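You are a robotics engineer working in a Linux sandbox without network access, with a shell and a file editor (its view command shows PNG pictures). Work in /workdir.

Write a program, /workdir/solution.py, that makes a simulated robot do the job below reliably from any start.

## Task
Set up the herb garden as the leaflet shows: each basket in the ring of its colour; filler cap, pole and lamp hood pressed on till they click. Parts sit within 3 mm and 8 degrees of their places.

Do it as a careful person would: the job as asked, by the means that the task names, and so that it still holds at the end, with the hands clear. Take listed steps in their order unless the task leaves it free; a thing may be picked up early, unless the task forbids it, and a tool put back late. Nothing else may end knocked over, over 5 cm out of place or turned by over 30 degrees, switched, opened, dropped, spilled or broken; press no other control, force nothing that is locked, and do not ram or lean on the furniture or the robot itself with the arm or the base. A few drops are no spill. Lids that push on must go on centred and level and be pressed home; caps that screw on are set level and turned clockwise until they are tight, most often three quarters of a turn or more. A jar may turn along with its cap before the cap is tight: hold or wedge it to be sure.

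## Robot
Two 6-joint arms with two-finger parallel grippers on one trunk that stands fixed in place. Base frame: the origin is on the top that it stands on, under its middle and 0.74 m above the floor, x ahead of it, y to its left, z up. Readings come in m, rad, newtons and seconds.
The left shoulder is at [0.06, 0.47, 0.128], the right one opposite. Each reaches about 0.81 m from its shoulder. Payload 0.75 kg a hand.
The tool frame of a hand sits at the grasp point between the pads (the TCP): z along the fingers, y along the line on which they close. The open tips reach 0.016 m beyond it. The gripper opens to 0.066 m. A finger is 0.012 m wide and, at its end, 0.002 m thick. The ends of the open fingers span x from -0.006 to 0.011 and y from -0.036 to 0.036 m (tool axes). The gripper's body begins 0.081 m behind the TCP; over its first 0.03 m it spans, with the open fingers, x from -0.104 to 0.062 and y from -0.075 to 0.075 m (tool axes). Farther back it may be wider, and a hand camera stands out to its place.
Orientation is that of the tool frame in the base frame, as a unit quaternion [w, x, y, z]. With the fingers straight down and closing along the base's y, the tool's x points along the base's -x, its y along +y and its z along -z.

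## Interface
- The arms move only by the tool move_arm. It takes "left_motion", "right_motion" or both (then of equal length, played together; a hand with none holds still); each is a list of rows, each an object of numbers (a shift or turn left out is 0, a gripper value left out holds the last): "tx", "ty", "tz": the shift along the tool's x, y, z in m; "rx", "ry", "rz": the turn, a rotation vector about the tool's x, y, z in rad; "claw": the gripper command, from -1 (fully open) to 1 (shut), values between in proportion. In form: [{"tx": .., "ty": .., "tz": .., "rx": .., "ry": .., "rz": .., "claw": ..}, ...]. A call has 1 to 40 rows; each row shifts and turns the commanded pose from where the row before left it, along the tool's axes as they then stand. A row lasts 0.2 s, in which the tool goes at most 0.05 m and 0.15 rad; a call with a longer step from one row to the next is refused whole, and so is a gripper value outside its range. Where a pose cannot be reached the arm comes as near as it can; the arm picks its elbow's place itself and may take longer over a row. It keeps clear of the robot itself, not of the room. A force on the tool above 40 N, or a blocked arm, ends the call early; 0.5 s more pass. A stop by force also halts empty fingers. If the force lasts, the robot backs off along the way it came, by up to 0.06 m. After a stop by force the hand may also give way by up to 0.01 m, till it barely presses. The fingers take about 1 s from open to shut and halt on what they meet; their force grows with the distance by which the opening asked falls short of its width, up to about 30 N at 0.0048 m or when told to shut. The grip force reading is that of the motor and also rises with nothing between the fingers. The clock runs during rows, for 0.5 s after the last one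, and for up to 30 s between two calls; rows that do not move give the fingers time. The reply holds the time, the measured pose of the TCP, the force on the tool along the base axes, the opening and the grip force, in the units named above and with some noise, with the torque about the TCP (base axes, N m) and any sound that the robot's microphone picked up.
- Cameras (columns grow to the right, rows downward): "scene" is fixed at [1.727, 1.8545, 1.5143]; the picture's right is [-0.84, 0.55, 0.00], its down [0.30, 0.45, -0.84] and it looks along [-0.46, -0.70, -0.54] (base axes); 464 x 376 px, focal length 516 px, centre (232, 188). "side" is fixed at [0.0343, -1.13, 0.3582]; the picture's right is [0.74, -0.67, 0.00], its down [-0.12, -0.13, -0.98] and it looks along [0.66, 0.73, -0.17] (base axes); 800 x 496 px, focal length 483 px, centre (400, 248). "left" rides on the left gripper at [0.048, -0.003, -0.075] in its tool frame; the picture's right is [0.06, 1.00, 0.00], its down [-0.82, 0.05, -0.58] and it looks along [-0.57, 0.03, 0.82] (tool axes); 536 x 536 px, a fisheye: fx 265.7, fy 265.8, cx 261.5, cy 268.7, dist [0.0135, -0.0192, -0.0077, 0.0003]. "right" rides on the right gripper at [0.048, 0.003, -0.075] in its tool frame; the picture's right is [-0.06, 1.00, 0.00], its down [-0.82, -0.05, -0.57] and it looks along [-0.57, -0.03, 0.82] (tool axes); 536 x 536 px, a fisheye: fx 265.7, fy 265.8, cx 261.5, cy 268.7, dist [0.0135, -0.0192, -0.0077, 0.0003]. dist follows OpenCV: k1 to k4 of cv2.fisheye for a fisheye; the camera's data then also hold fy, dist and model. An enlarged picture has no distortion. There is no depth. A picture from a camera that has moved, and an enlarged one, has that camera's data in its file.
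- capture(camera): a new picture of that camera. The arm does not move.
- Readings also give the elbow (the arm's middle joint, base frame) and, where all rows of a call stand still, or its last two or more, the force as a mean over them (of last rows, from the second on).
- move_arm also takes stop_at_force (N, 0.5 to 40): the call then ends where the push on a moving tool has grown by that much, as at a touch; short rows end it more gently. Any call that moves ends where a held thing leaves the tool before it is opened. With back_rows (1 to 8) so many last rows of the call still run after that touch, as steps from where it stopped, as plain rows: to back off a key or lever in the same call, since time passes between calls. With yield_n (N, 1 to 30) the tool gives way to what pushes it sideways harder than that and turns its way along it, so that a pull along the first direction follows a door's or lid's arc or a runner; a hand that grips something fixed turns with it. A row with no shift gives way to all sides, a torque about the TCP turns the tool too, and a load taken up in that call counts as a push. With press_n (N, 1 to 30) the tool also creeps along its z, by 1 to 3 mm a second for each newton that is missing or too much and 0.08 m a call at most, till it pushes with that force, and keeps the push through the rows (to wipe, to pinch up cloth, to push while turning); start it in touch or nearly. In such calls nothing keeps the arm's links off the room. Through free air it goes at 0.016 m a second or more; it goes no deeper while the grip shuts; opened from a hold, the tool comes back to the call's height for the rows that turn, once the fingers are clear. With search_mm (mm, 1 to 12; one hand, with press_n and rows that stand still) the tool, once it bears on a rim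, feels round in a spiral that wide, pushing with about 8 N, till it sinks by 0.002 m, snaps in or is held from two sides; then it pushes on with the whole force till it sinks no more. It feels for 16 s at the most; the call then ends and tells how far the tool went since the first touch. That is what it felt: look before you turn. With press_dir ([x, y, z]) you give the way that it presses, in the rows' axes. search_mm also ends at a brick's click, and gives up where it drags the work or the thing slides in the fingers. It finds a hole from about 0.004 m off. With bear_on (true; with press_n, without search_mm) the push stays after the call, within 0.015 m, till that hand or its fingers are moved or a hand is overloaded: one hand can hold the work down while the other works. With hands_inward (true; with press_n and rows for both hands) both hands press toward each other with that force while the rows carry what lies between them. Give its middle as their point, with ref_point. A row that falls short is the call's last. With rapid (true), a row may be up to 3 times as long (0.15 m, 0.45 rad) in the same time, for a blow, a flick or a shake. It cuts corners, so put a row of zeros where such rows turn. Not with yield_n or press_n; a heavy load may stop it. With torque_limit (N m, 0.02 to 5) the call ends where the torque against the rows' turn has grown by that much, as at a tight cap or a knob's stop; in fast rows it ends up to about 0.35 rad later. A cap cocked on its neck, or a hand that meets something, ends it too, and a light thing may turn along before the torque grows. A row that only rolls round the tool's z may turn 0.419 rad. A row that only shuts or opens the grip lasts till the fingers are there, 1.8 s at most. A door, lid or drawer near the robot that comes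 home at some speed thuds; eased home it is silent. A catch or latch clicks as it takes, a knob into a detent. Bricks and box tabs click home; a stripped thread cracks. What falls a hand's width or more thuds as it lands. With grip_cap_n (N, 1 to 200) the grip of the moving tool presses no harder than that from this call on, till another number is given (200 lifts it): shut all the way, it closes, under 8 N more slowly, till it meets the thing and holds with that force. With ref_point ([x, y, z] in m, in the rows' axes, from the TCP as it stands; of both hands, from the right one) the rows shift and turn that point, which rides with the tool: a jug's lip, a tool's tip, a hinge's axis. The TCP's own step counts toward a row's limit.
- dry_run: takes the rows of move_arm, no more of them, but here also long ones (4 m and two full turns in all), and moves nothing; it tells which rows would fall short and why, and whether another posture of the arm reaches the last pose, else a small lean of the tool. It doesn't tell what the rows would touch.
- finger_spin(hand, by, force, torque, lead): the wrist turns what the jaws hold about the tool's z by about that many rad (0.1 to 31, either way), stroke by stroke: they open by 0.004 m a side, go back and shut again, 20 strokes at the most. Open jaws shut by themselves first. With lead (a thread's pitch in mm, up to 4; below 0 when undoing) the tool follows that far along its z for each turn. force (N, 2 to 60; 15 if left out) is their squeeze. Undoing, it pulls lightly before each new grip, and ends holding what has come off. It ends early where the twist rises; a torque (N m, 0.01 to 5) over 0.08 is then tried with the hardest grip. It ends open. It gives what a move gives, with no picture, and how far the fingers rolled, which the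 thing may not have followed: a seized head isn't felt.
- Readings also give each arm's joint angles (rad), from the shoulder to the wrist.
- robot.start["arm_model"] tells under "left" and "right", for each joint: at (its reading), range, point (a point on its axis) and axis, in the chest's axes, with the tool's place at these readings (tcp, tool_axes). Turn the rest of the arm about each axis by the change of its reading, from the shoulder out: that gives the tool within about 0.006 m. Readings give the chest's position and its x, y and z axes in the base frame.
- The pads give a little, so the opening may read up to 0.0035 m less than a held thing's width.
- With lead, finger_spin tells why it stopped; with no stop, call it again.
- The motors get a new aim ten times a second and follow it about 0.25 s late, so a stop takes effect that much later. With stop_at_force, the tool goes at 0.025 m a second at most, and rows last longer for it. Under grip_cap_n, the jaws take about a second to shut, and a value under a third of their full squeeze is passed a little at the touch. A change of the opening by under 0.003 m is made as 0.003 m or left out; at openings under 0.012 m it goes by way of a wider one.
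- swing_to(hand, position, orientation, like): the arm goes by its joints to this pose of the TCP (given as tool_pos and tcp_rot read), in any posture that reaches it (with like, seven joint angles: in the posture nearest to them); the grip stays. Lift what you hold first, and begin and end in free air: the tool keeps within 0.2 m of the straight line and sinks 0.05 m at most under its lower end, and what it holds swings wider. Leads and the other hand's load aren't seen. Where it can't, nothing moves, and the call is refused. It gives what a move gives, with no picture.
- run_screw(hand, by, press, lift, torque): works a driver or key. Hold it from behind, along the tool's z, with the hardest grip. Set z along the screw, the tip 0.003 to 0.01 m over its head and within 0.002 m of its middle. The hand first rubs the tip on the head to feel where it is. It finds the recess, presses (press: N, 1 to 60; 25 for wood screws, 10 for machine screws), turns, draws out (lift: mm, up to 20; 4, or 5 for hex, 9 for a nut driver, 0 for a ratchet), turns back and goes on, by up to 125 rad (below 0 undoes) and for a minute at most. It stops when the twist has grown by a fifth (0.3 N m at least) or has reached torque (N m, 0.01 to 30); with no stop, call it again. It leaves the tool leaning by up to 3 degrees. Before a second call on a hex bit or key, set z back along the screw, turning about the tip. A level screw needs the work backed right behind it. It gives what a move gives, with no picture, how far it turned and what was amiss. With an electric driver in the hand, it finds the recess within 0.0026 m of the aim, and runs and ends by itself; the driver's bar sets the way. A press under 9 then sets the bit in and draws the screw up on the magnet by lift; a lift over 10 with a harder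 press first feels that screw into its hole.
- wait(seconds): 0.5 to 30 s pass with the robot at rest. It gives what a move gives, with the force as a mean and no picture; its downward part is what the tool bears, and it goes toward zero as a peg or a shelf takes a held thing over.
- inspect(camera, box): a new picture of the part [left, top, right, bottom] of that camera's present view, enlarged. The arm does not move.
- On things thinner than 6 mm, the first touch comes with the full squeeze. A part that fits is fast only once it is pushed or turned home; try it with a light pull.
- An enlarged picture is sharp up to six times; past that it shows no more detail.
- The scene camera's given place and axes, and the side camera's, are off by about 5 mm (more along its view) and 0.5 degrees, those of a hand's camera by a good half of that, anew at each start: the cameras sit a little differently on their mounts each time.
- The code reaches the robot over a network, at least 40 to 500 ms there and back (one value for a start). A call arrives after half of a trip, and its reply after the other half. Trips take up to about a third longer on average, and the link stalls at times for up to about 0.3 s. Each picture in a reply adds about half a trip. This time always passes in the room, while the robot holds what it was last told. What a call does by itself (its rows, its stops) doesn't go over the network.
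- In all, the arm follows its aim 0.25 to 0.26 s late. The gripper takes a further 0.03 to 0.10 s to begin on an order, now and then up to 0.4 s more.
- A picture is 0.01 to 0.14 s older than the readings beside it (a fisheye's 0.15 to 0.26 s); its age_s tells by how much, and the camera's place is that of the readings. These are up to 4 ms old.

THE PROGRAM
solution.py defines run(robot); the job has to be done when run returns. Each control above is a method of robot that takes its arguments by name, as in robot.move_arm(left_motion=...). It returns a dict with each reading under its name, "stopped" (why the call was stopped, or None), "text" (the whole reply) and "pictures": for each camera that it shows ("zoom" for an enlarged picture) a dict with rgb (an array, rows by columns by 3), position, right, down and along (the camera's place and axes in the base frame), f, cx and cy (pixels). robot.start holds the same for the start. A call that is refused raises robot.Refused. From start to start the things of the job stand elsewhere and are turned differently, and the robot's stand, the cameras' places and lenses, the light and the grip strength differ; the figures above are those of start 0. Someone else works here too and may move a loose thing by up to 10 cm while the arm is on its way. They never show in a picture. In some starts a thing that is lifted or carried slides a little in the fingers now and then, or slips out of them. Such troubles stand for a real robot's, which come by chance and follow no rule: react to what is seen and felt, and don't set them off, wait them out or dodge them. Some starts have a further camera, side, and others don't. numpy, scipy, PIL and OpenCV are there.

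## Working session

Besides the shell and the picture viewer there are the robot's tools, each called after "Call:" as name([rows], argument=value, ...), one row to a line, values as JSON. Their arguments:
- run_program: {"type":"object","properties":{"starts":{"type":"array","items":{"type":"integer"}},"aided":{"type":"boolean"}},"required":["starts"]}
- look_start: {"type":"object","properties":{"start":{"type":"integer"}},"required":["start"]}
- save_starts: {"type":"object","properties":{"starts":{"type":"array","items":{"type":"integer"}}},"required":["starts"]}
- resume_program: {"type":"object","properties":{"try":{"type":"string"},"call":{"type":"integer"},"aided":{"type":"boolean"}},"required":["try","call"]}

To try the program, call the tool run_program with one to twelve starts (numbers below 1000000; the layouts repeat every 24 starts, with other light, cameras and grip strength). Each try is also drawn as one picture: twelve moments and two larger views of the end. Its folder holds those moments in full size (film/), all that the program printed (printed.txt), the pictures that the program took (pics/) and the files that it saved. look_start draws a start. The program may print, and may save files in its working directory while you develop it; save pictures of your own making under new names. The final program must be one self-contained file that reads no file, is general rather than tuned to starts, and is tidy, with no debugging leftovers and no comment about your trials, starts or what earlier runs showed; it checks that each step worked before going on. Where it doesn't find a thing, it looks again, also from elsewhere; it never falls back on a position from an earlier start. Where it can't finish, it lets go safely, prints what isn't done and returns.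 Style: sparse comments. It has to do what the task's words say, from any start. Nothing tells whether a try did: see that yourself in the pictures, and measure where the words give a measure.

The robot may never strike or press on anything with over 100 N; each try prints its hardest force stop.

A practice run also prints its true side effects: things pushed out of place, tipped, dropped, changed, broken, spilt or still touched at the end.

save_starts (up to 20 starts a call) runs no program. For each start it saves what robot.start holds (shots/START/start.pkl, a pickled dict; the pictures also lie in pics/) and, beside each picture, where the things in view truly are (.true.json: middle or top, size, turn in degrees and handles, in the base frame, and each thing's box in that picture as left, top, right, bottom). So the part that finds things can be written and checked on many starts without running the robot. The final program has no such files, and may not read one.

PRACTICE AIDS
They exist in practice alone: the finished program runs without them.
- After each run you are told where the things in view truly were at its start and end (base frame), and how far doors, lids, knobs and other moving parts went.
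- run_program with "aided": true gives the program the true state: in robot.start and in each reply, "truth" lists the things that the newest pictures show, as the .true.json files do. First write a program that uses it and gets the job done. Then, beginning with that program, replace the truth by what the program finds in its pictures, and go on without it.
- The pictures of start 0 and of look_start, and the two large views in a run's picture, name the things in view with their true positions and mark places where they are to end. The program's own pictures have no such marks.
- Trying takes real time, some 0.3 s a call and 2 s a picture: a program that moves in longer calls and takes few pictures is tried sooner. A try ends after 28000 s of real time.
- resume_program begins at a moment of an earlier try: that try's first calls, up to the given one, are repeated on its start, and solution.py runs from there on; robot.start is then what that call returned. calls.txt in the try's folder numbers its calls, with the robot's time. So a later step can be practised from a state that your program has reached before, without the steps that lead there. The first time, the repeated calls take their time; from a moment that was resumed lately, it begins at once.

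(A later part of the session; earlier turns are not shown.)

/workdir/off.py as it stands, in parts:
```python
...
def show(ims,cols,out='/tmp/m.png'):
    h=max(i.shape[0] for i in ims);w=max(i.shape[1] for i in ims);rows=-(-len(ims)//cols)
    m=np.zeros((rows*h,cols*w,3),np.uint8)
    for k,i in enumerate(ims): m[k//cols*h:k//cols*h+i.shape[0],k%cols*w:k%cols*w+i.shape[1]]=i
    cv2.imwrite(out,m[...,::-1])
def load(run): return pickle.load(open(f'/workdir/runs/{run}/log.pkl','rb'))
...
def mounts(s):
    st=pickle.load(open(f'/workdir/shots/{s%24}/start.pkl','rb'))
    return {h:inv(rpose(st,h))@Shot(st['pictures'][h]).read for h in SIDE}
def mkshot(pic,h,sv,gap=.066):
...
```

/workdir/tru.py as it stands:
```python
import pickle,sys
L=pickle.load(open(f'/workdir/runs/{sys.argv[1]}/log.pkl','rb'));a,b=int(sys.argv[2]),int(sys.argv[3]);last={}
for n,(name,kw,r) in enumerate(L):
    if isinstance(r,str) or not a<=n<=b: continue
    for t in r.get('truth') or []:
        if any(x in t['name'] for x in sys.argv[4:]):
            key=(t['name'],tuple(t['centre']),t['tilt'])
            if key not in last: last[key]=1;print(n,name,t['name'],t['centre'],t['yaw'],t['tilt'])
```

```bash
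cd /workdir; for s in 24 30 31; do echo == $s; sed -n '/INJECT/,$p' runs/016_start$s/dbg.txt | grep -hE "carry|INJECT|SETBACK|SEEK|CLOSER|CANDIDATE|RESTAGE|BLOCKED|DOUBT|STOPPED|ASTRAY|REFUSED|PRESSED" | cut -c1-150 | head -48; done
```

```text
== 24
 597 INJECT dome 0.0207
 599 SETBACK the dome has slipped out
 615 SEEK dome [0.5364 0.3785 0.    ] 4
 627 CLOSER 0.913 3
 627 CANDIDATE False [ 0.5322  0.3791  0.0053  0.0365 -0.1896]
 627 carry left dome [0.5322 0.3791 0.0053] 0.0365 grip 0 to [0.4808 0.1597 0.0791]
 631 SETBACK the dome is not where it was
 643 SEEK dome [0.6099 0.3808 0.    ] 6
 657 CLOSER 0.86 3
 657 CANDIDATE False [ 0.6009  0.4593  0.0305  3.1085 -1.1074]
 657 carry left dome [0.5329 0.3788 0.0045] 0.00441 grip 0 to [0.4808 0.1597 0.0791]
 690 carry left dome [0.6126 0.3046 0.0034] 0.00227 grip 1 to [0.3446 0.1041 0.0798]
 725 RESTAGE dome 0.00768 54 1.57
 725 carry left dome [0.6006 0.459  0.03  ] 3.11 grip 24 to [0.5252 0.7112 0.0232]
 740 SETBACK the dome lies badly in the fingers
 760 RESTAGE dome 0.00746 54 1.57
 760 carry left dome [0.5989 0.4591 0.0297] 3.11 grip 24 to [0.5252 0.7112 0.0232]
 772 SETBACK the dome lies badly in the fingers
 789 RESTAGE dome 0.00382 54 1.57
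 789 carry left dome [0.6    0.4604 0.0298] 3.11 grip 24 to [0.5562 0.6232 0.0232]
 801 SETBACK the dome lies badly in the fingers
 818 RESTAGE dome 0.00794 54 1.57
 818 carry left dome [0.6    0.458  0.0302] 3.12 grip 24 to [0.5252 0.7112 0.0232]
 830 SETBACK the dome lies badly in the fingers
 848 RESTAGE dome 0.00857 54 1.57
 848 carry left dome [0.6007 0.4576 0.0314] 3.13 grip 24 to [0.5012 0.7352 0.0232]
 861 SETBACK the dome lies badly in the fingers
 880 RESTAGE dome 0.00855 54 1.57
 880 carry left dome [0.6028 0.458  0.031 ] 3.13 grip 24 to [0.5012 0.7352 0.0232]
 892 SETBACK the dome lies badly in the fingers
 912 RESTAGE dome 0.00855 54 1.57
 912 carry left dome [0.6026 0.4582 0.0305] 3.13 grip 24 to [0.5012 0.7352 0.0232]
 928 SETBACK the left hand does not get to its place
 931 RESTAGE dome 0.00892 54 1.57
 931 carry left dome [0.6039 0.4594 0.0318] 3.13 grip 24 to [0.3762 0.6432 0.0232]
 946 SETBACK the dome lies badly in the fingers
 965 RESTAGE dome 0.00892 54 1.57
 965 carry left dome [0.6034 0.459  0.0312] 3.12 grip 24 to [0.3762 0.6432 0.0232]
 979 SETBACK the dome lies badly in the fingers
1000 STOPPED too many setbacks with the domes
== 30
 540 INJECT dome 0.028
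 542 SETBACK the dome has slipped out
 558 SEEK dome [0.5309 0.3726 0.    ] 6
 570 CLOSER 0.913 3
 570 CANDIDATE False [ 0.5296  0.3747  0.0038  0.004  -0.2083]
 570 carry left dome [0.6042 0.3687 0.0035] 0.0012 grip 4 to [0.526  0.1008 0.0788]
 598 carry left dome [0.5953 0.4476 0.0025] 0.0025 grip 0 to [0.4358 0.1027 0.0791]
 632 carry left dome [0.5228 0.3013 0.0047] 0.00274 grip 0 to [0.4818 0.16   0.0785]
 664 carry left dome [0.5301 0.3753 0.0035] 0.00334 grip 0 to [0.3461 0.1038 0.0794]
 698 carry left dome [0.5962 0.2933 0.0043] 0.000297 grip 1 to [0.3916 0.1613 0.0786]
 731 BLOCKED dome
 755 carry left filler cap [0.6165 0.5143 0.0014] 0.000413 grip 3 to [0.5468 0.1628 0.0706]
 765 INJECT filler cap 0.0151
 767 SETBACK the filler cap has slipped out
 787 SEEK filler cap [0.6174 0.5146 0.    ] 3
 801 CLOSER 0.831 3
 801 CANDIDATE False [0.615  0.512  0.0292 3.0208 0.121 ]
 801 RESTAGE filler cap 0.00371 102 1.57
 801 carry left filler cap [0.615  0.512  0.0292] 3.02 grip 23 to [0.515 0.634 0.014]
 826 ASTRAY [ 0.0002  0.0336 -0.0708 -0.0048  0.0336 -0.0112]
 828 ASTRAY [-0.0006 -0.0248  0.0577  0.0058 -0.0207  0.003 ]
 830 ASTRAY [-0.0004 -0.0223  0.0957  0.0047 -0.0608  0.0128]
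 835 ASTRAY [ 0.0012  0.0153 -0.0409 -0.0016  0.0159 -0.0046]
 839 ASTRAY [-0.0017 -0.0252  0.0592  0.0031 -0.0311  0.0011]
 846 carry left filler cap [0.515 0.634 0.014] 1.57 grip 10 to [0.5468 0.1628 0.0706]
 876 BLOCKED filler cap
 891 BLOCKED filler cap
 908 BLOCKED filler cap
 911 SETBACK the filler cap does not go in
 930 SEEK filler cap [0.5507 0.1609 0.    ] 1
 942 CLOSER 0.962 3
 942 CANDIDATE False [ 0.5515  0.156   0.0717  0.0207 -0.0176]
 942 carry left filler cap [0.5515 0.156  0.0717] 0.0207 grip 2 to [0.5474 0.1622 0.0709]
 983 PRESSED filler cap False [ 9.0479 -9.154   7.7027]
 988 DOUBT filler cap
1000 SETBACK the filler cap does not sit right
1012 SEEK filler cap [0.5474 0.1626 0.    ] 3
1024 CLOSER 0.994 3
1024 CANDIDATE False [0.5558 0.1541 0.1001 3.1295 0.3643]
1024 RESTAGE filler cap -0.000878 102 1.57
1024 carry left filler cap [0.5558 0.1541 0.1001] 3.13 grip 24 to [0.553 0.654 0.014]
1058 RESTAGE filler cap 0.00646 102 1.01
1058 carry left filler cap [0.553 0.654 0.014] 1.57 grip 22 to [0.4533 0.714  0.0076]
1087 carry left filler cap [0.4533 0.714  0.0076] 1.01 grip 3 to [0.5474 0.1627 0.0708]
1129 PRESSED filler cap False [ 7.1697 -3.7666  5.9643]
1134 DOUBT filler cap
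1138 SETBACK the filler cap did not click
1149 PRESSED filler cap False [ 7.3392 -4.4291  5.7386]
== 31
 641 INJECT dome 0.0438
 643 SETBACK the dome has slipped out
 659 SEEK dome [0.608  0.3943 0.    ] 3
 671 CLOSER 0.907 3
 671 CANDIDATE False [ 0.607   0.3958  0.0048  0.0141 -0.1327]
 671 carry left dome [0.607  0.3958 0.0048] 0.0141 grip 0 to [0.3447 0.103  0.0795]
 703 carry left dome [0.6149 0.3219 0.0047] 0.000931 grip 1 to [0.3912 0.1599 0.0795]
 740 carry left filler cap [0.5947 0.5419 0.0022] 0.000573 grip 2 to [0.5459 0.1606 0.0705]
 777 PRESSED filler cap True [ 1.3699 -1.9003 -0.0662]
 780 carry left pole [0.5192 0.5349 0.0026] 0.00458 grip 0 to [0.4369 0.2069 0.0446]
 791 INJECT pole 0.0227
 817 BLOCKED pole
 840 SETBACK the left arm was stopped: stopped in row 7 (left hand): the force on the tool passed its limit at 45 N (the readings are from after the s
 877 SEEK pole [0.5187 0.5335 0.    ] 2
 889 CLOSER 0.925 3
 889 CANDIDATE False [0.5184 0.5346 0.0018 0.0069 1.6582]
 889 carry left pole [0.5184 0.5346 0.0018] 0.00693 grip 0 to [0.423  0.2074 0.0446]
 924 PRESSED pole True [ 2.0019 -2.4922 -1.8199]
 927 carry left lamp hood [0.3498 0.4067 0.0041] 0.00122 grip 5 to [0.4223 0.2075 0.182 ]
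 965 PRESSED lamp hood True [-0.1902 -0.0587 -1.5146]
```

View /workdir/runs/016_start27/film.png

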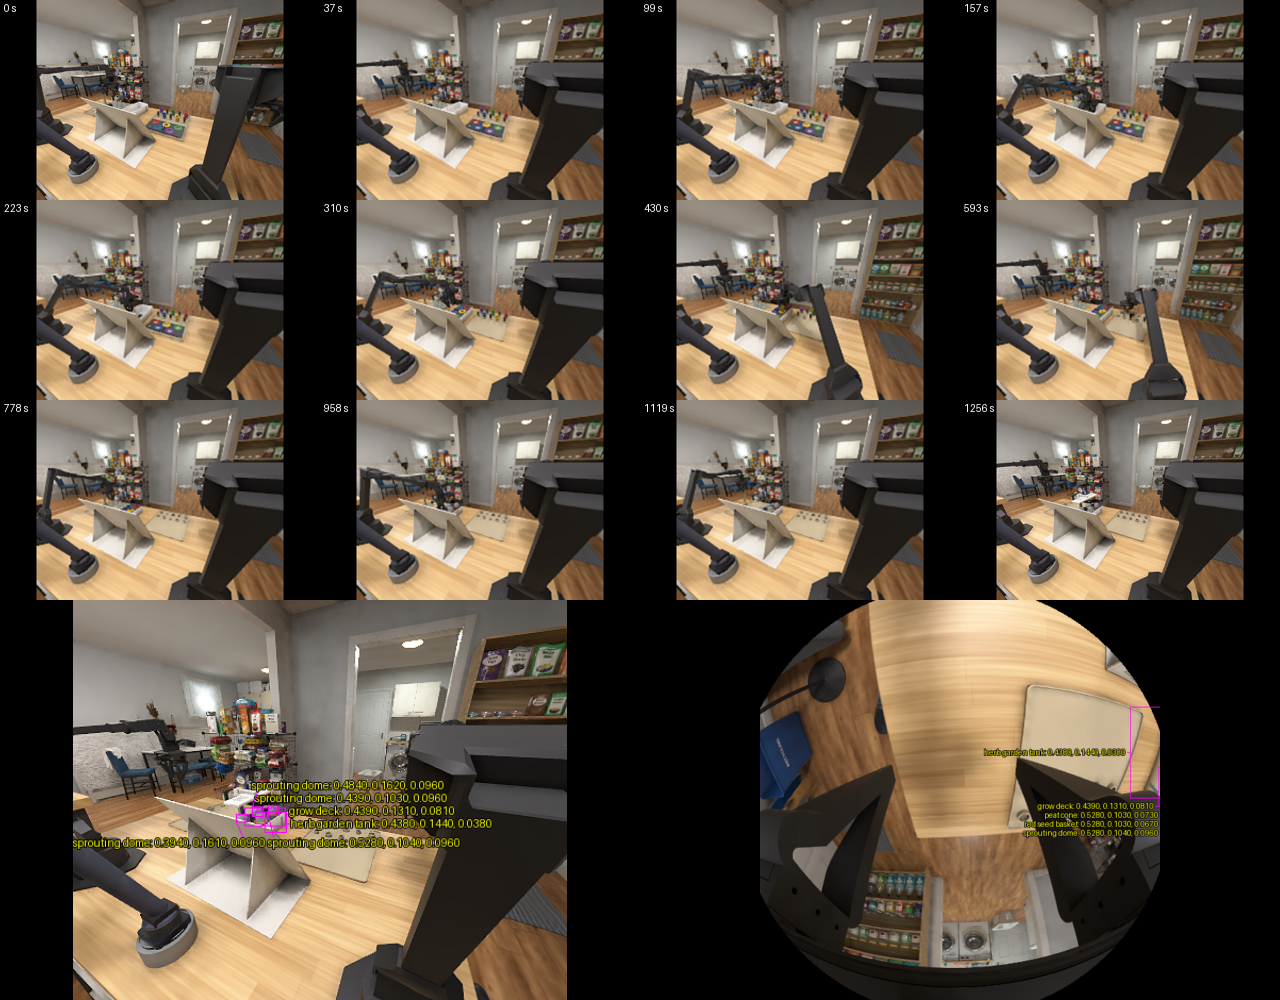

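```bash
cd /workdir && export OMP_NUM_THREADS=1; grep -E "found" runs/016_start24/dbg.txt | sed -n 11,40p | cut -c1-90; grep -E "carry left dome" runs/016_start24/dbg.txt | head -3;  awk '$1>=627 && $1<=657' runs/016_start24/dbg.txt | grep -v travel | cut -c1-140; python3 tru.py 016_start24 0 660 dome | tail -22
```

```text
  56   found 0.992 [0.4992 0.4587 0.0028] 4.31 0.0552
  56   found 0.93 [0.5341 0.3782 0.0039] -29.3 0.00283
  56   found 0.909 [0.5367 0.3032 0.0039] -45.1 0.0278
  56   found 0.867 [0.6089 0.3805 0.0036] -20.4 0.0211
  56   found 0.857 [0.6115 0.3051 0.0029] -34.4 0.0202
  56   found 0.838 [0.6066 0.4558 0.0029] -3.72 0.0125
  56   found 0.906 [0.5278 0.5243 0.0032] 91.3 0.00281
  56   found 0.69 [0.3728 0.5216 0.003 ] 1.94 0.0191
  56   found 0.93 [0.6034 0.5254 0.0036] 13.4 0.0044
 615   found 0.9 [0.5325 0.3787 0.0052] -10.8 0.0397
 643   found 0.843 [0.6018 0.4582 0.0055] 24.7 0.0524
 643   found 0.853 [0.6009 0.4591 0.0302] -143 3.09
 643   found 0.703 [0.6131 0.4553 0.0173] 175 1.53
 508 carry left dome [0.6078 0.4563 0.0028] 0.00176 grip 4 to [0.5242 0.1005 0.0787]
 536 carry left dome [0.5367 0.3032 0.0039] 0.0278 grip 0 to [0.4344 0.1028 0.0796]
 587 carry left dome [0.5341 0.3783 0.0047] 0.00137 grip 0 to [0.4808 0.1597 0.0791]
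 627 CLOSER 0.913 3
 627 CANDIDATE False [ 0.5322  0.3791  0.0053  0.0365 -0.1896]
 627   choose left 0.00912
 627 carry left dome [0.5322 0.3791 0.0053] 0.0365 grip 0 to [0.4808 0.1597 0.0791]
 631   fit dome 0.89 1 [ 0.9  0.4 -0.8  0.8 -4.3  0. ]
 631   fit lamp hood 1 0.144 [ 0.6 -0.6 -0.2  0.4 -0.7 -1.1]
 631   fit dome 0.27 1 [-0.4  0.1  0.7 -0.3  0.3  0. ]
 631 SETBACK the dome is not where it was
 643   found 0.843 [0.6018 0.4582 0.0055] 24.7 0.0524
 643   found 0.853 [0.6009 0.4591 0.0302] -143 3.09
 643   found 0.703 [0.6131 0.4553 0.0173] 175 1.53
 643 SEEK dome [0.6099 0.3808 0.    ] 6
 657 CLOSER 0.86 3
 657 CANDIDATE False [ 0.6009  0.4593  0.0305  3.1085 -1.1074]
 657   choose left 0.00906
 657 carry left dome [0.5329 0.3788 0.0045] 0.00441 grip 0 to [0.4808 0.1597 0.0791]
553 wait sprouting dome [0.433, 0.107, 0.147] 76.0 1
555 move_arm sprouting dome [0.434, 0.106, 0.117] 75.0 2
558 move_arm sprouting dome [0.434, 0.106, 0.113] 75.0 2
559 move_arm sprouting dome [0.434, 0.106, 0.111] 75.0 2
560 move_arm sprouting dome [0.434, 0.106, 0.11] 75.0 2
561 move_arm sprouting dome [0.433, 0.107, 0.107] 75.0 1
562 move_arm sprouting dome [0.435, 0.106, 0.107] 75.0 2
563 move_arm sprouting dome [0.438, 0.103, 0.103] 74.0 13
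564 move_arm sprouting dome [0.438, 0.102, 0.102] 73.0 16
566 capture sprouting dome [0.438, 0.102, 0.102] 73.0 15
567 move_arm sprouting dome [0.437, 0.103, 0.122] 73.0 15
568 wait sprouting dome [0.438, 0.103, 0.123] 73.0 15
570 swing_to sprouting dome [0.438, 0.103, 0.124] 73.0 15
571 move_arm sprouting dome [0.434, 0.107, 0.145] 59.0 1
574 move_arm sprouting dome [0.436, 0.107, 0.12] 60.0 1
575 wait sprouting dome [0.435, 0.107, 0.119] 60.0 1
577 move_arm sprouting dome [0.435, 0.107, 0.113] 60.0 1
578 move_arm sprouting dome [0.435, 0.106, 0.109] 59.0 3
580 move_arm sprouting dome [0.435, 0.105, 0.097] 59.0 3
581 move_arm sprouting dome [0.435, 0.105, 0.097] 59.0 1
584 move_arm sprouting dome [0.436, 0.105, 0.096] 59.0 0
629 move_arm sprouting dome [0.602, 0.463, 0.021] 89.0 0
```

```bash
cd /workdir && awk '$1>=780 && $1<=880' runs/016_start31/dbg.txt | grep -v "trim" | cut -c1-170 | head -70
```

```text
 780   choose left 0.00809
 780 carry left pole [0.5192 0.5349 0.0026] 0.00458 grip 0 to [0.4369 0.2069 0.0446]
 781   travel [0.5225 0.5354 0.1826] 0 (0, 0.04)
 785   fit pole 0.931 1 [ 0.5  0.2 -0.2  0.6  2.6 10. ]
 788   fit pole 0.986 1 [-0.5  0.6  0.7  2.8  3.7 -2.3]
 788   at grasp [-0.8 -0.5  3.8 -4.   2.4  0. ] -3.79
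 790   gap 0.0211 0.022
 791 INJECT pole 0.0227
 796   fit pole 0.761 0.662 [-0.5  3.6  0.3 28.8  5.  -0. ]
 796   fit pole 0.688 0.669 [-0.7  2.4  0.1 11.5  7.4 -1. ]
 796   fit pole 0.691 0.681 [-0.7  2.4 -0.6 11.2  7.4 -1.3]
 797   travel [0.4716 0.2034 0.2318] 0 (0, 0)
 800   fit deck 0.978 0.16 [ 0.3 -0.2  0.5  0.9  0.4 -3.2]
 800   fit socket 0.828 1 [-0.8 -0.3  0.6  0.1  0.6  0.2]
 800   fit pole 0.685 0.662 [-0.6  2.7  0.1 15.5  5.8  0. ]
 800   fit pole 0.824 0.655 [-0.7  3.2  3.  23.8  6.8 -3.2]
 800   fit pole 0.878 0.643 [-0.7  2.5  4.9 11.2  7.3  2.5]
 803   fit deck 1 0.121 [ 0.1 -0.2  0.2  1.  -0.8  2.6]
 803   fit socket 1 0.422 [-0.  -0.1 -0.  -0.  -0.1  3.3]
 803   fit pole 0.253 0.655 [  0.1  -2.6  -0.1 -22.7  -0.8  -1.6]
 803   fit pole 0.717 0.605 [  -1.4  -36.1   12.  -359.6    8.   -19.9]
 803   fit pole 0.534 0.682 [  -1.5  -13.     2.1 -176.5    9.2  -14.9]
 814   at place [  4.6  -1.1   4.8  -8.  -14.5   2.7]
 815   at place [  6.1  -2.2   3.9 -11.7 -19.2   1.4]
 817   fit pole 0.7 0.667 [ -0.1  -3.   -0.1 -28.7   3.4  -0.8]
 817   fit pole 0.812 0.658 [  0.6  -4.5   0.5 -40.2 -11.7  25.4]
 817   fit pole 0.74 0.667 [  1.9  -0.8  -4.9 -14.1 -13.2  11.5]
 817   holds [ 4.3 -2.5  4.3] 0.062 0.026
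 817 BLOCKED pole
 820   fit pole 0.7 0.685 [-0.1  1.5  0.2  7.3  2.9 -6.1]
 820   fit pole 0.72 0.685 [-0.1  1.7  0.2  8.8  2.9 -7.5]
 820   fit pole 0.72 0.685 [-0.4  1.7  0.2  8.8  4.9 -7.5]
 821   travel [0.4716 0.2208 0.2175] 0.00548 (0.09, 0.04)
 826   fit deck 0.782 0.358 [-10.6   0.9   0.1  -0.6   2.3  47.2]
 826   fit socket 0.875 0.375 [  0.6  -0.   -0.1  -0.   -0.  -20.1]
 826   fit pole 0.469 0.671 [ 0.6 -0.   0.  -1.6 -5.7 -3.3]
 826   fit pole 0.574 0.662 [-0.2 -1.2  1.4 -9.9 -2.9 -5.4]
 826   fit pole 0.611 0.5 [ 0.5 -0.7 -0.2 -5.6 -5.1 -7.3]
 829   fit deck 1 0.369 [ 0.4 -0.   0.   0.8  0.9  1.7]
 829   fit socket 0 0 [ 0.  0. -0.  0.  0. -0.]
 829   fit pole 0.455 0.587 [ 0.1  4.7  0.4 48.2 -2.1 -0.5]
 829   fit pole 0.564 0.65 [  1.2  -3.1  -1.4  -4.6 -13.4   8.4]
 829   fit pole 0.557 0.631 [  -1.7  -31.     0.  -281.2   17.    -7.9]
 840 move_arm stopped in row 7 (left hand): the force on the tool passed its limit at 45 N (the readings are from after the stop); the commanded pose is now the measured 
 840 SETBACK the left arm was stopped: stopped in row 7 (left hand): the force on the tool passed its limit at 45 N (the readings are from after the stop); the commanded 
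 841 wait None stops so far: 1, the hardest at 45 N
 842 swing_to None stops so far: 1, the hardest at 45 N
 843 move_arm None stops so far: 1, the hardest at 45 N
 844 swing_to None stops so far: 1, the hardest at 45 N
 844   travel [0.5328 0.5375 0.1849] -0.005 (0, 0)
 845 move_arm None stops so far: 1, the hardest at 45 N
 846 wait None stops so far: 1, the hardest at 45 N
 847   fit pole 0.425 0.667 [  1.2   1.9   0.1  19.  -12.7  -0.1]
 847   fit pole 0.3 0.645 [ 0.6  4.6  0.5 35.2 -6.  -5.9]
 847   fit pole 0.395 0.672 [  2.7  10.4   0.9  72.3 -23.1  -7.5]
 848 move_arm None stops so far: 1, the hardest at 45 N
 849 wait None stops so far: 1, the hardest at 45 N
 850   fit pole 0.55 0.645 [  0.9   1.   -0.2  16.9 -10.4   4.6]
 850   fit pole 0.261 0.639 [ 0.8  0.3 -0.7  6.7 -9.1  0.4]
 850   fit pole 0.283 0.648 [ 0.3 -0.9 -2.8 -2.8 -2.8 -1.8]
 851 move_arm None stops so far: 1, the hardest at 45 N
 852 move_arm None stops so far: 1, the hardest at 45 N
 853 move_arm None stops so far: 1, the hardest at 45 N
 854 move_arm None stops so far: 1, the hardest at 45 N
 855 move_arm None stops so far: 1, the hardest at 45 N
 856 move_arm None stops so far: 1, the hardest at 45 N
 857 move_arm None stops so far: 1, the hardest at 45 N
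 858 move_arm None stops so far: 1, the hardest at 45 N
 859 move_arm None stops so far: 1, the hardest at 45 N
 860 move_arm stopped in row 7 (left hand): the force on the tool passed its limit at 41 N (the readings are from after the stop); the commanded pose is now the measured 
```

```bash
cd /workdir && export OMP_NUM_THREADS=1; for s in 25 29; do grep -B14 "SETBACK the .* arm was stopped" runs/016_start$s/dbg.txt | grep -E "carry|SETBACK|gap" | cut -c1-120; done; cat > a.py <<'E'
import off,sys
from off import np,cv2
L=off.load(sys.argv[1]);ims=[]
for n in map(int,sys.argv[2:]):
    while L[n][0]!='capture': n-=1
    p=list(L[n][2]['pictures'].values())[0];im=cv2.imdecode(p['rgb'],1)[::-1,::-1].copy()
    im=cv2.resize(im[110:430,108:428],(480,480),interpolation=cv2.INTER_CUBIC);cv2.putText(im,str(n),(4,20),0,.7,(255,255,0),2);ims.append(im)
off.show(ims,4)
E
cp a.py pv.py; python3 pv.py 016_start30 762 792 796 801 808 816 846 852 876 983 1129 1138
```

```text
 185   gap 0.0074 0.006
 190 SETBACK the right arm was stopped: stopped in row 4 (right hand): the held thing left the tool; the commanded pose 
 630 carry left dome [0.6008 0.444  0.0057] 0.00271 grip 0 to [0.4807 0.1546 0.0794]
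 640   gap 0.0441 0.046
 644 SETBACK the left arm was stopped: stopped in row 4 (left hand): the held thing left the tool; the commanded pose is
```

View /tmp/m.png

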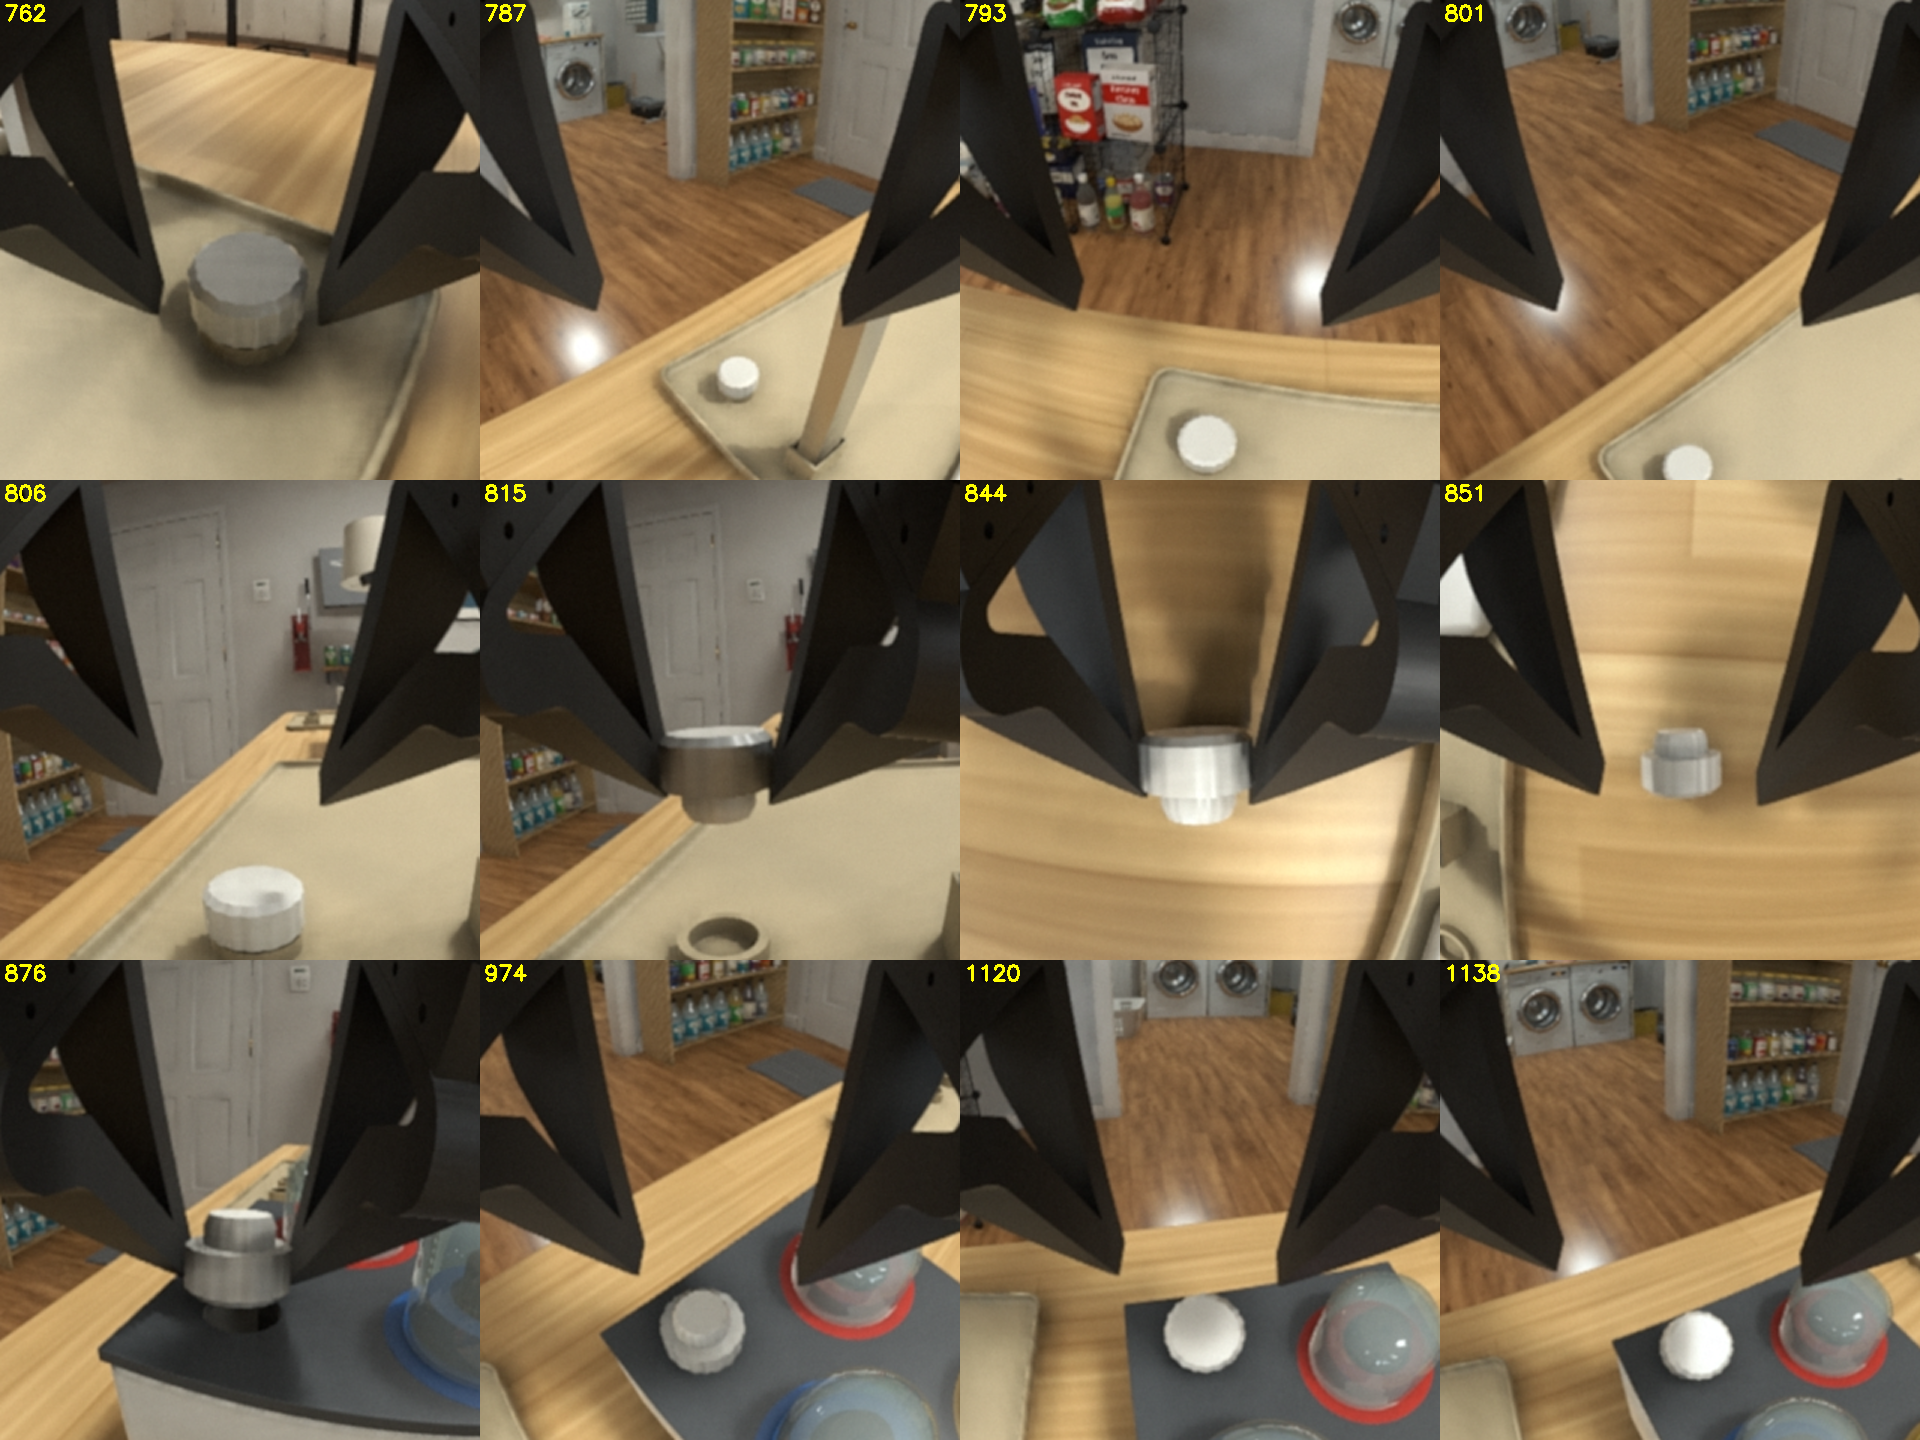

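```bash
cd /workdir && export OMP_NUM_THREADS=1; awk '$1>=767 && $1<=801' runs/016_start30/dbg.txt | grep -E "found|SEEK|CLOSER" | cut -c1-120; for s in 25 26 27 28 29; do echo == $s; awk '$1>57' runs/016_start$s/dbg.txt | grep -E "INJECT|found|SEEK|CLOSER|CANDID|RESTAGE|SETBACK|DOUBT|BLOCKED|PRESSED" | cut -c1-110; done
```

```text
 787   found 0.842 [0.6177 0.5137 0.0016] 2.45 0.0938
 787   found 0.961 [0.6153 0.5122 0.0297] 30.6 3.06
 787 SEEK filler cap [0.6174 0.5146 0.    ] 3
 801 CLOSER 0.831 3
== 25
 190 SETBACK the right arm was stopped: stopped in row 4 (right hand): the held thing left the tool; the comma
 206   found 0.998 [ 0.3968 -0.2269  0.0163] 88.7 0.00163
 206 SEEK deck [ 0.4044 -0.2261  0.    ] 2
 206 CANDIDATE False [ 0.3968 -0.2269  0.0163  0.0016  1.5475]
 604 DOUBT cone
 699 INJECT dome 0.0411
 701 SETBACK the dome has slipped out
 717   found 0.927 [0.6082 0.3914 0.0048] -8.62 0.0156
 717 SEEK dome [0.6104 0.3908 0.    ] 4
 729 CLOSER 0.92 3
 729 CANDIDATE False [ 0.6083  0.3913  0.0051  0.0103 -0.1506]
 871 PRESSED filler cap True [ 2.9133 -1.3472 -0.1718]
 914 PRESSED pole True [ 1.6663 -1.1462 -1.6655]
 927 INJECT lamp hood 0.0428
 929 SETBACK the lamp hood has slipped out
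 945   found 1 [0.3552 0.4468 0.0044] 84.9 0.00249
 945 SEEK lamp hood [0.428  0.4395 0.    ] 2
 945 CANDIDATE False [0.3552 0.4468 0.0044 0.0025 1.4811]
 987 PRESSED lamp hood True [ 1.3542 -1.1853 -1.4311]
== 26
  60 SETBACK the tank is not where it was
  72   found 0.967 [ 0.4281  0.136  -0.0001] -174 0.00827
  72 SEEK tank [0.5032 0.1839 0.    ] 1
  72 CANDIDATE False [ 0.4281  0.136  -0.0001  0.0083 -3.0315]
 532 INJECT dome 0.0216
 534 SETBACK the dome has slipped out
 550   found 0.933 [0.5545 0.3745 0.0045] -10.3 0.0114
 550 SEEK dome [0.5547 0.3741 0.    ] 6
 562 CLOSER 0.93 3
 562 CANDIDATE False [ 0.5552  0.3745  0.0042  0.01   -0.1802]
 591 BLOCKED dome
 758 INJECT filler cap 0.018
 760 SETBACK the filler cap has slipped out
 780   found 0.827 [0.6257 0.5179 0.0017] 57.4 0.32
 780   found 0.921 [0.6208 0.5197 0.0295] 22.2 3.05
 780 SEEK filler cap [0.62   0.5211 0.    ] 3
 793 CLOSER 0.885 3
 793 CANDIDATE False [ 0.6212  0.5212  0.0311  3.0867 -1.7332]
 793 RESTAGE filler cap 0.00451 102 1.57
 856 BLOCKED filler cap
 874 BLOCKED filler cap
 892 BLOCKED filler cap
 895 SETBACK the filler cap does not go in
 913 SEEK filler cap [0.5482 0.1537 0.    ] 1
 925 CLOSER 0.913 3
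 925 CANDIDATE False [ 0.551   0.1531  0.0726  0.0236 -0.0113]
 963 PRESSED filler cap False [11.9747 -8.4866  7.9149]
 968 DOUBT filler cap
 980 SETBACK the filler cap does not sit right
 992   found 0.674 [0.4552 0.3091 0.0186] 4.35 1.45
 992   found 0.669 [0.4557 0.3093 0.0131] -3.85 1.1
 992   found 0.993 [0.5583 0.1514 0.1009] -147 3.08
 992 SEEK filler cap [0.5465 0.16   0.    ] 4
1004 CLOSER 0.878 3
1004 CANDIDATE False [ 0.5588  0.1523  0.101   3.1036 -0.8681]
1004 RESTAGE filler cap -0.00115 102 1.57
1041 RESTAGE filler cap 0.00622 102 1.01
1117 PRESSED filler cap True [ 2.5915 -1.3255  0.3591]
1159 PRESSED pole True [ 0.9249  0.5278 -0.8045]
1205 PRESSED lamp hood True [-1.3377 -1.055  -0.3864]
== 27
 623 INJECT dome 0.028
 625 SETBACK the dome has slipped out
 641   found 0.92 [0.5483 0.4092 0.0049] -7.2 0.0281
 641 SEEK dome [0.551  0.4088 0.    ] 6
 653 CLOSER 0 3
 653 CANDIDATE True [ 0.5483  0.4092  0.0049  0.0281 -0.1257]
 665   found 0.91 [0.5647 0.4879 0.0046] 41.1 0.0711
 665 SEEK dome [0.551  0.4088 0.    ] 6
 681 CLOSER 0.937 3
 681 CANDIDATE False [0.5653 0.4876 0.0051 0.026  0.7189]
 880 PRESSED filler cap True [ 1.8227 -1.394  -0.6028]
 894 INJECT pole 0.0409
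 896 SETBACK the pole has slipped out
 912   found 0.885 [0.5406 0.551  0.0024] 87.8 0.0112
 912 SEEK pole [0.5408 0.5525 0.    ] 2
 924 CLOSER 0.911 3
 924 CANDIDATE False [0.5413 0.5501 0.0024 0.0052 1.5276]
 963 PRESSED pole True [ 0.6752 -0.8152 -2.1084]
 976 INJECT lamp hood 0.0349
 978 SETBACK the lamp hood has slipped out
 994   found 0.998 [0.3556 0.4457 0.0038] 87.9 0.00208
 994 SEEK lamp hood [0.4293 0.4429 0.    ] 2
 994 CANDIDATE False [0.3556 0.4457 0.0038 0.0021 1.5348]
1035 PRESSED lamp hood True [-0.2591  0.0798 -1.5306]
== 28
 168 SETBACK the blue basket is not where it was
 180   found 0.959 [ 0.5655 -0.1366  0.0045] -27.7 0.0434
 180 SEEK blue basket [ 0.5788 -0.1065  0.    ] 2
 192 CLOSER 0.945 3
 192 CANDIDATE False [ 0.5651 -0.136   0.0045  0.0324 -0.4821]
 584 INJECT dome 0.0161
 720 INJECT filler cap 0.0407
 722 SETBACK the filler cap has slipped out
 741   found 0.747 [0.6168 0.5377 0.0046] 6.61 0.0618
 741   found 0.83 [0.6156 0.5368 0.0359] -12.5 3.13
 741   found 0.847 [0.6137 0.5197 0.021 ] 84 1.57
 741   found 0.956 [0.6189 0.5466 0.0127] -115 0.905
 741 SEEK filler cap [0.6157 0.5356 0.    ] 5
 754 CLOSER 0.993 3
 754 CANDIDATE False [ 0.6178  0.5472  0.015   0.9275 -1.8424]
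 796 PRESSED filler cap True [ 0.4278 -2.381  -0.314 ]
 838 PRESSED pole True [-0.0962 -0.5508 -2.0013]
 852 INJECT lamp hood 0.0271
 854 SETBACK the lamp hood has slipped out
 870   found 0.996 [0.3544 0.4433 0.0045] 87 0.00552
 870 SEEK lamp hood [0.427  0.4396 0.    ] 2
 870 CANDIDATE False [0.3544 0.4433 0.0045 0.0055 1.5184]
 904 PRESSED lamp hood True [-1.4235 -0.1282 -1.4703]
== 29
  73 SETBACK the tank is not where it was
  81   found 0.984 [ 0.5145  0.0702 -0.0004] -105 0.00909
  81 SEEK tank [0.5145 0.0449 0.    ] 1
  81 CANDIDATE False [ 0.5145  0.0702 -0.0004  0.0091 -1.8245]
 385 DOUBT yellow basket
 548 DOUBT cone
 641 INJECT dome 0.0166
 644 SETBACK the left arm was stopped: stopped in row 4 (left hand): the held thing left the tool; the command
 660   found 0.917 [0.6016 0.4486 0.0051] -0.743 0.011
 660 SEEK dome [0.6047 0.4451 0.    ] 4
 674 CLOSER 0.907 3
 674 CANDIDATE False [ 0.602   0.4489  0.0052  0.0105 -0.0129]
 785 DOUBT dome
 827 PRESSED filler cap True [ 1.6632 -2.8676 -0.0202]
 869 PRESSED pole True [-1.8165 -0.0542 -1.238 ]
 917 PRESSED lamp hood True [-0.8293  2.0109 -1.8174]
```

```bash
cd /workdir && export OMP_NUM_THREADS=1; python3 pv.py 016_start31 788 796 800 803 817 820 826 829 847 850 897 905
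```

```text
(no output)
```

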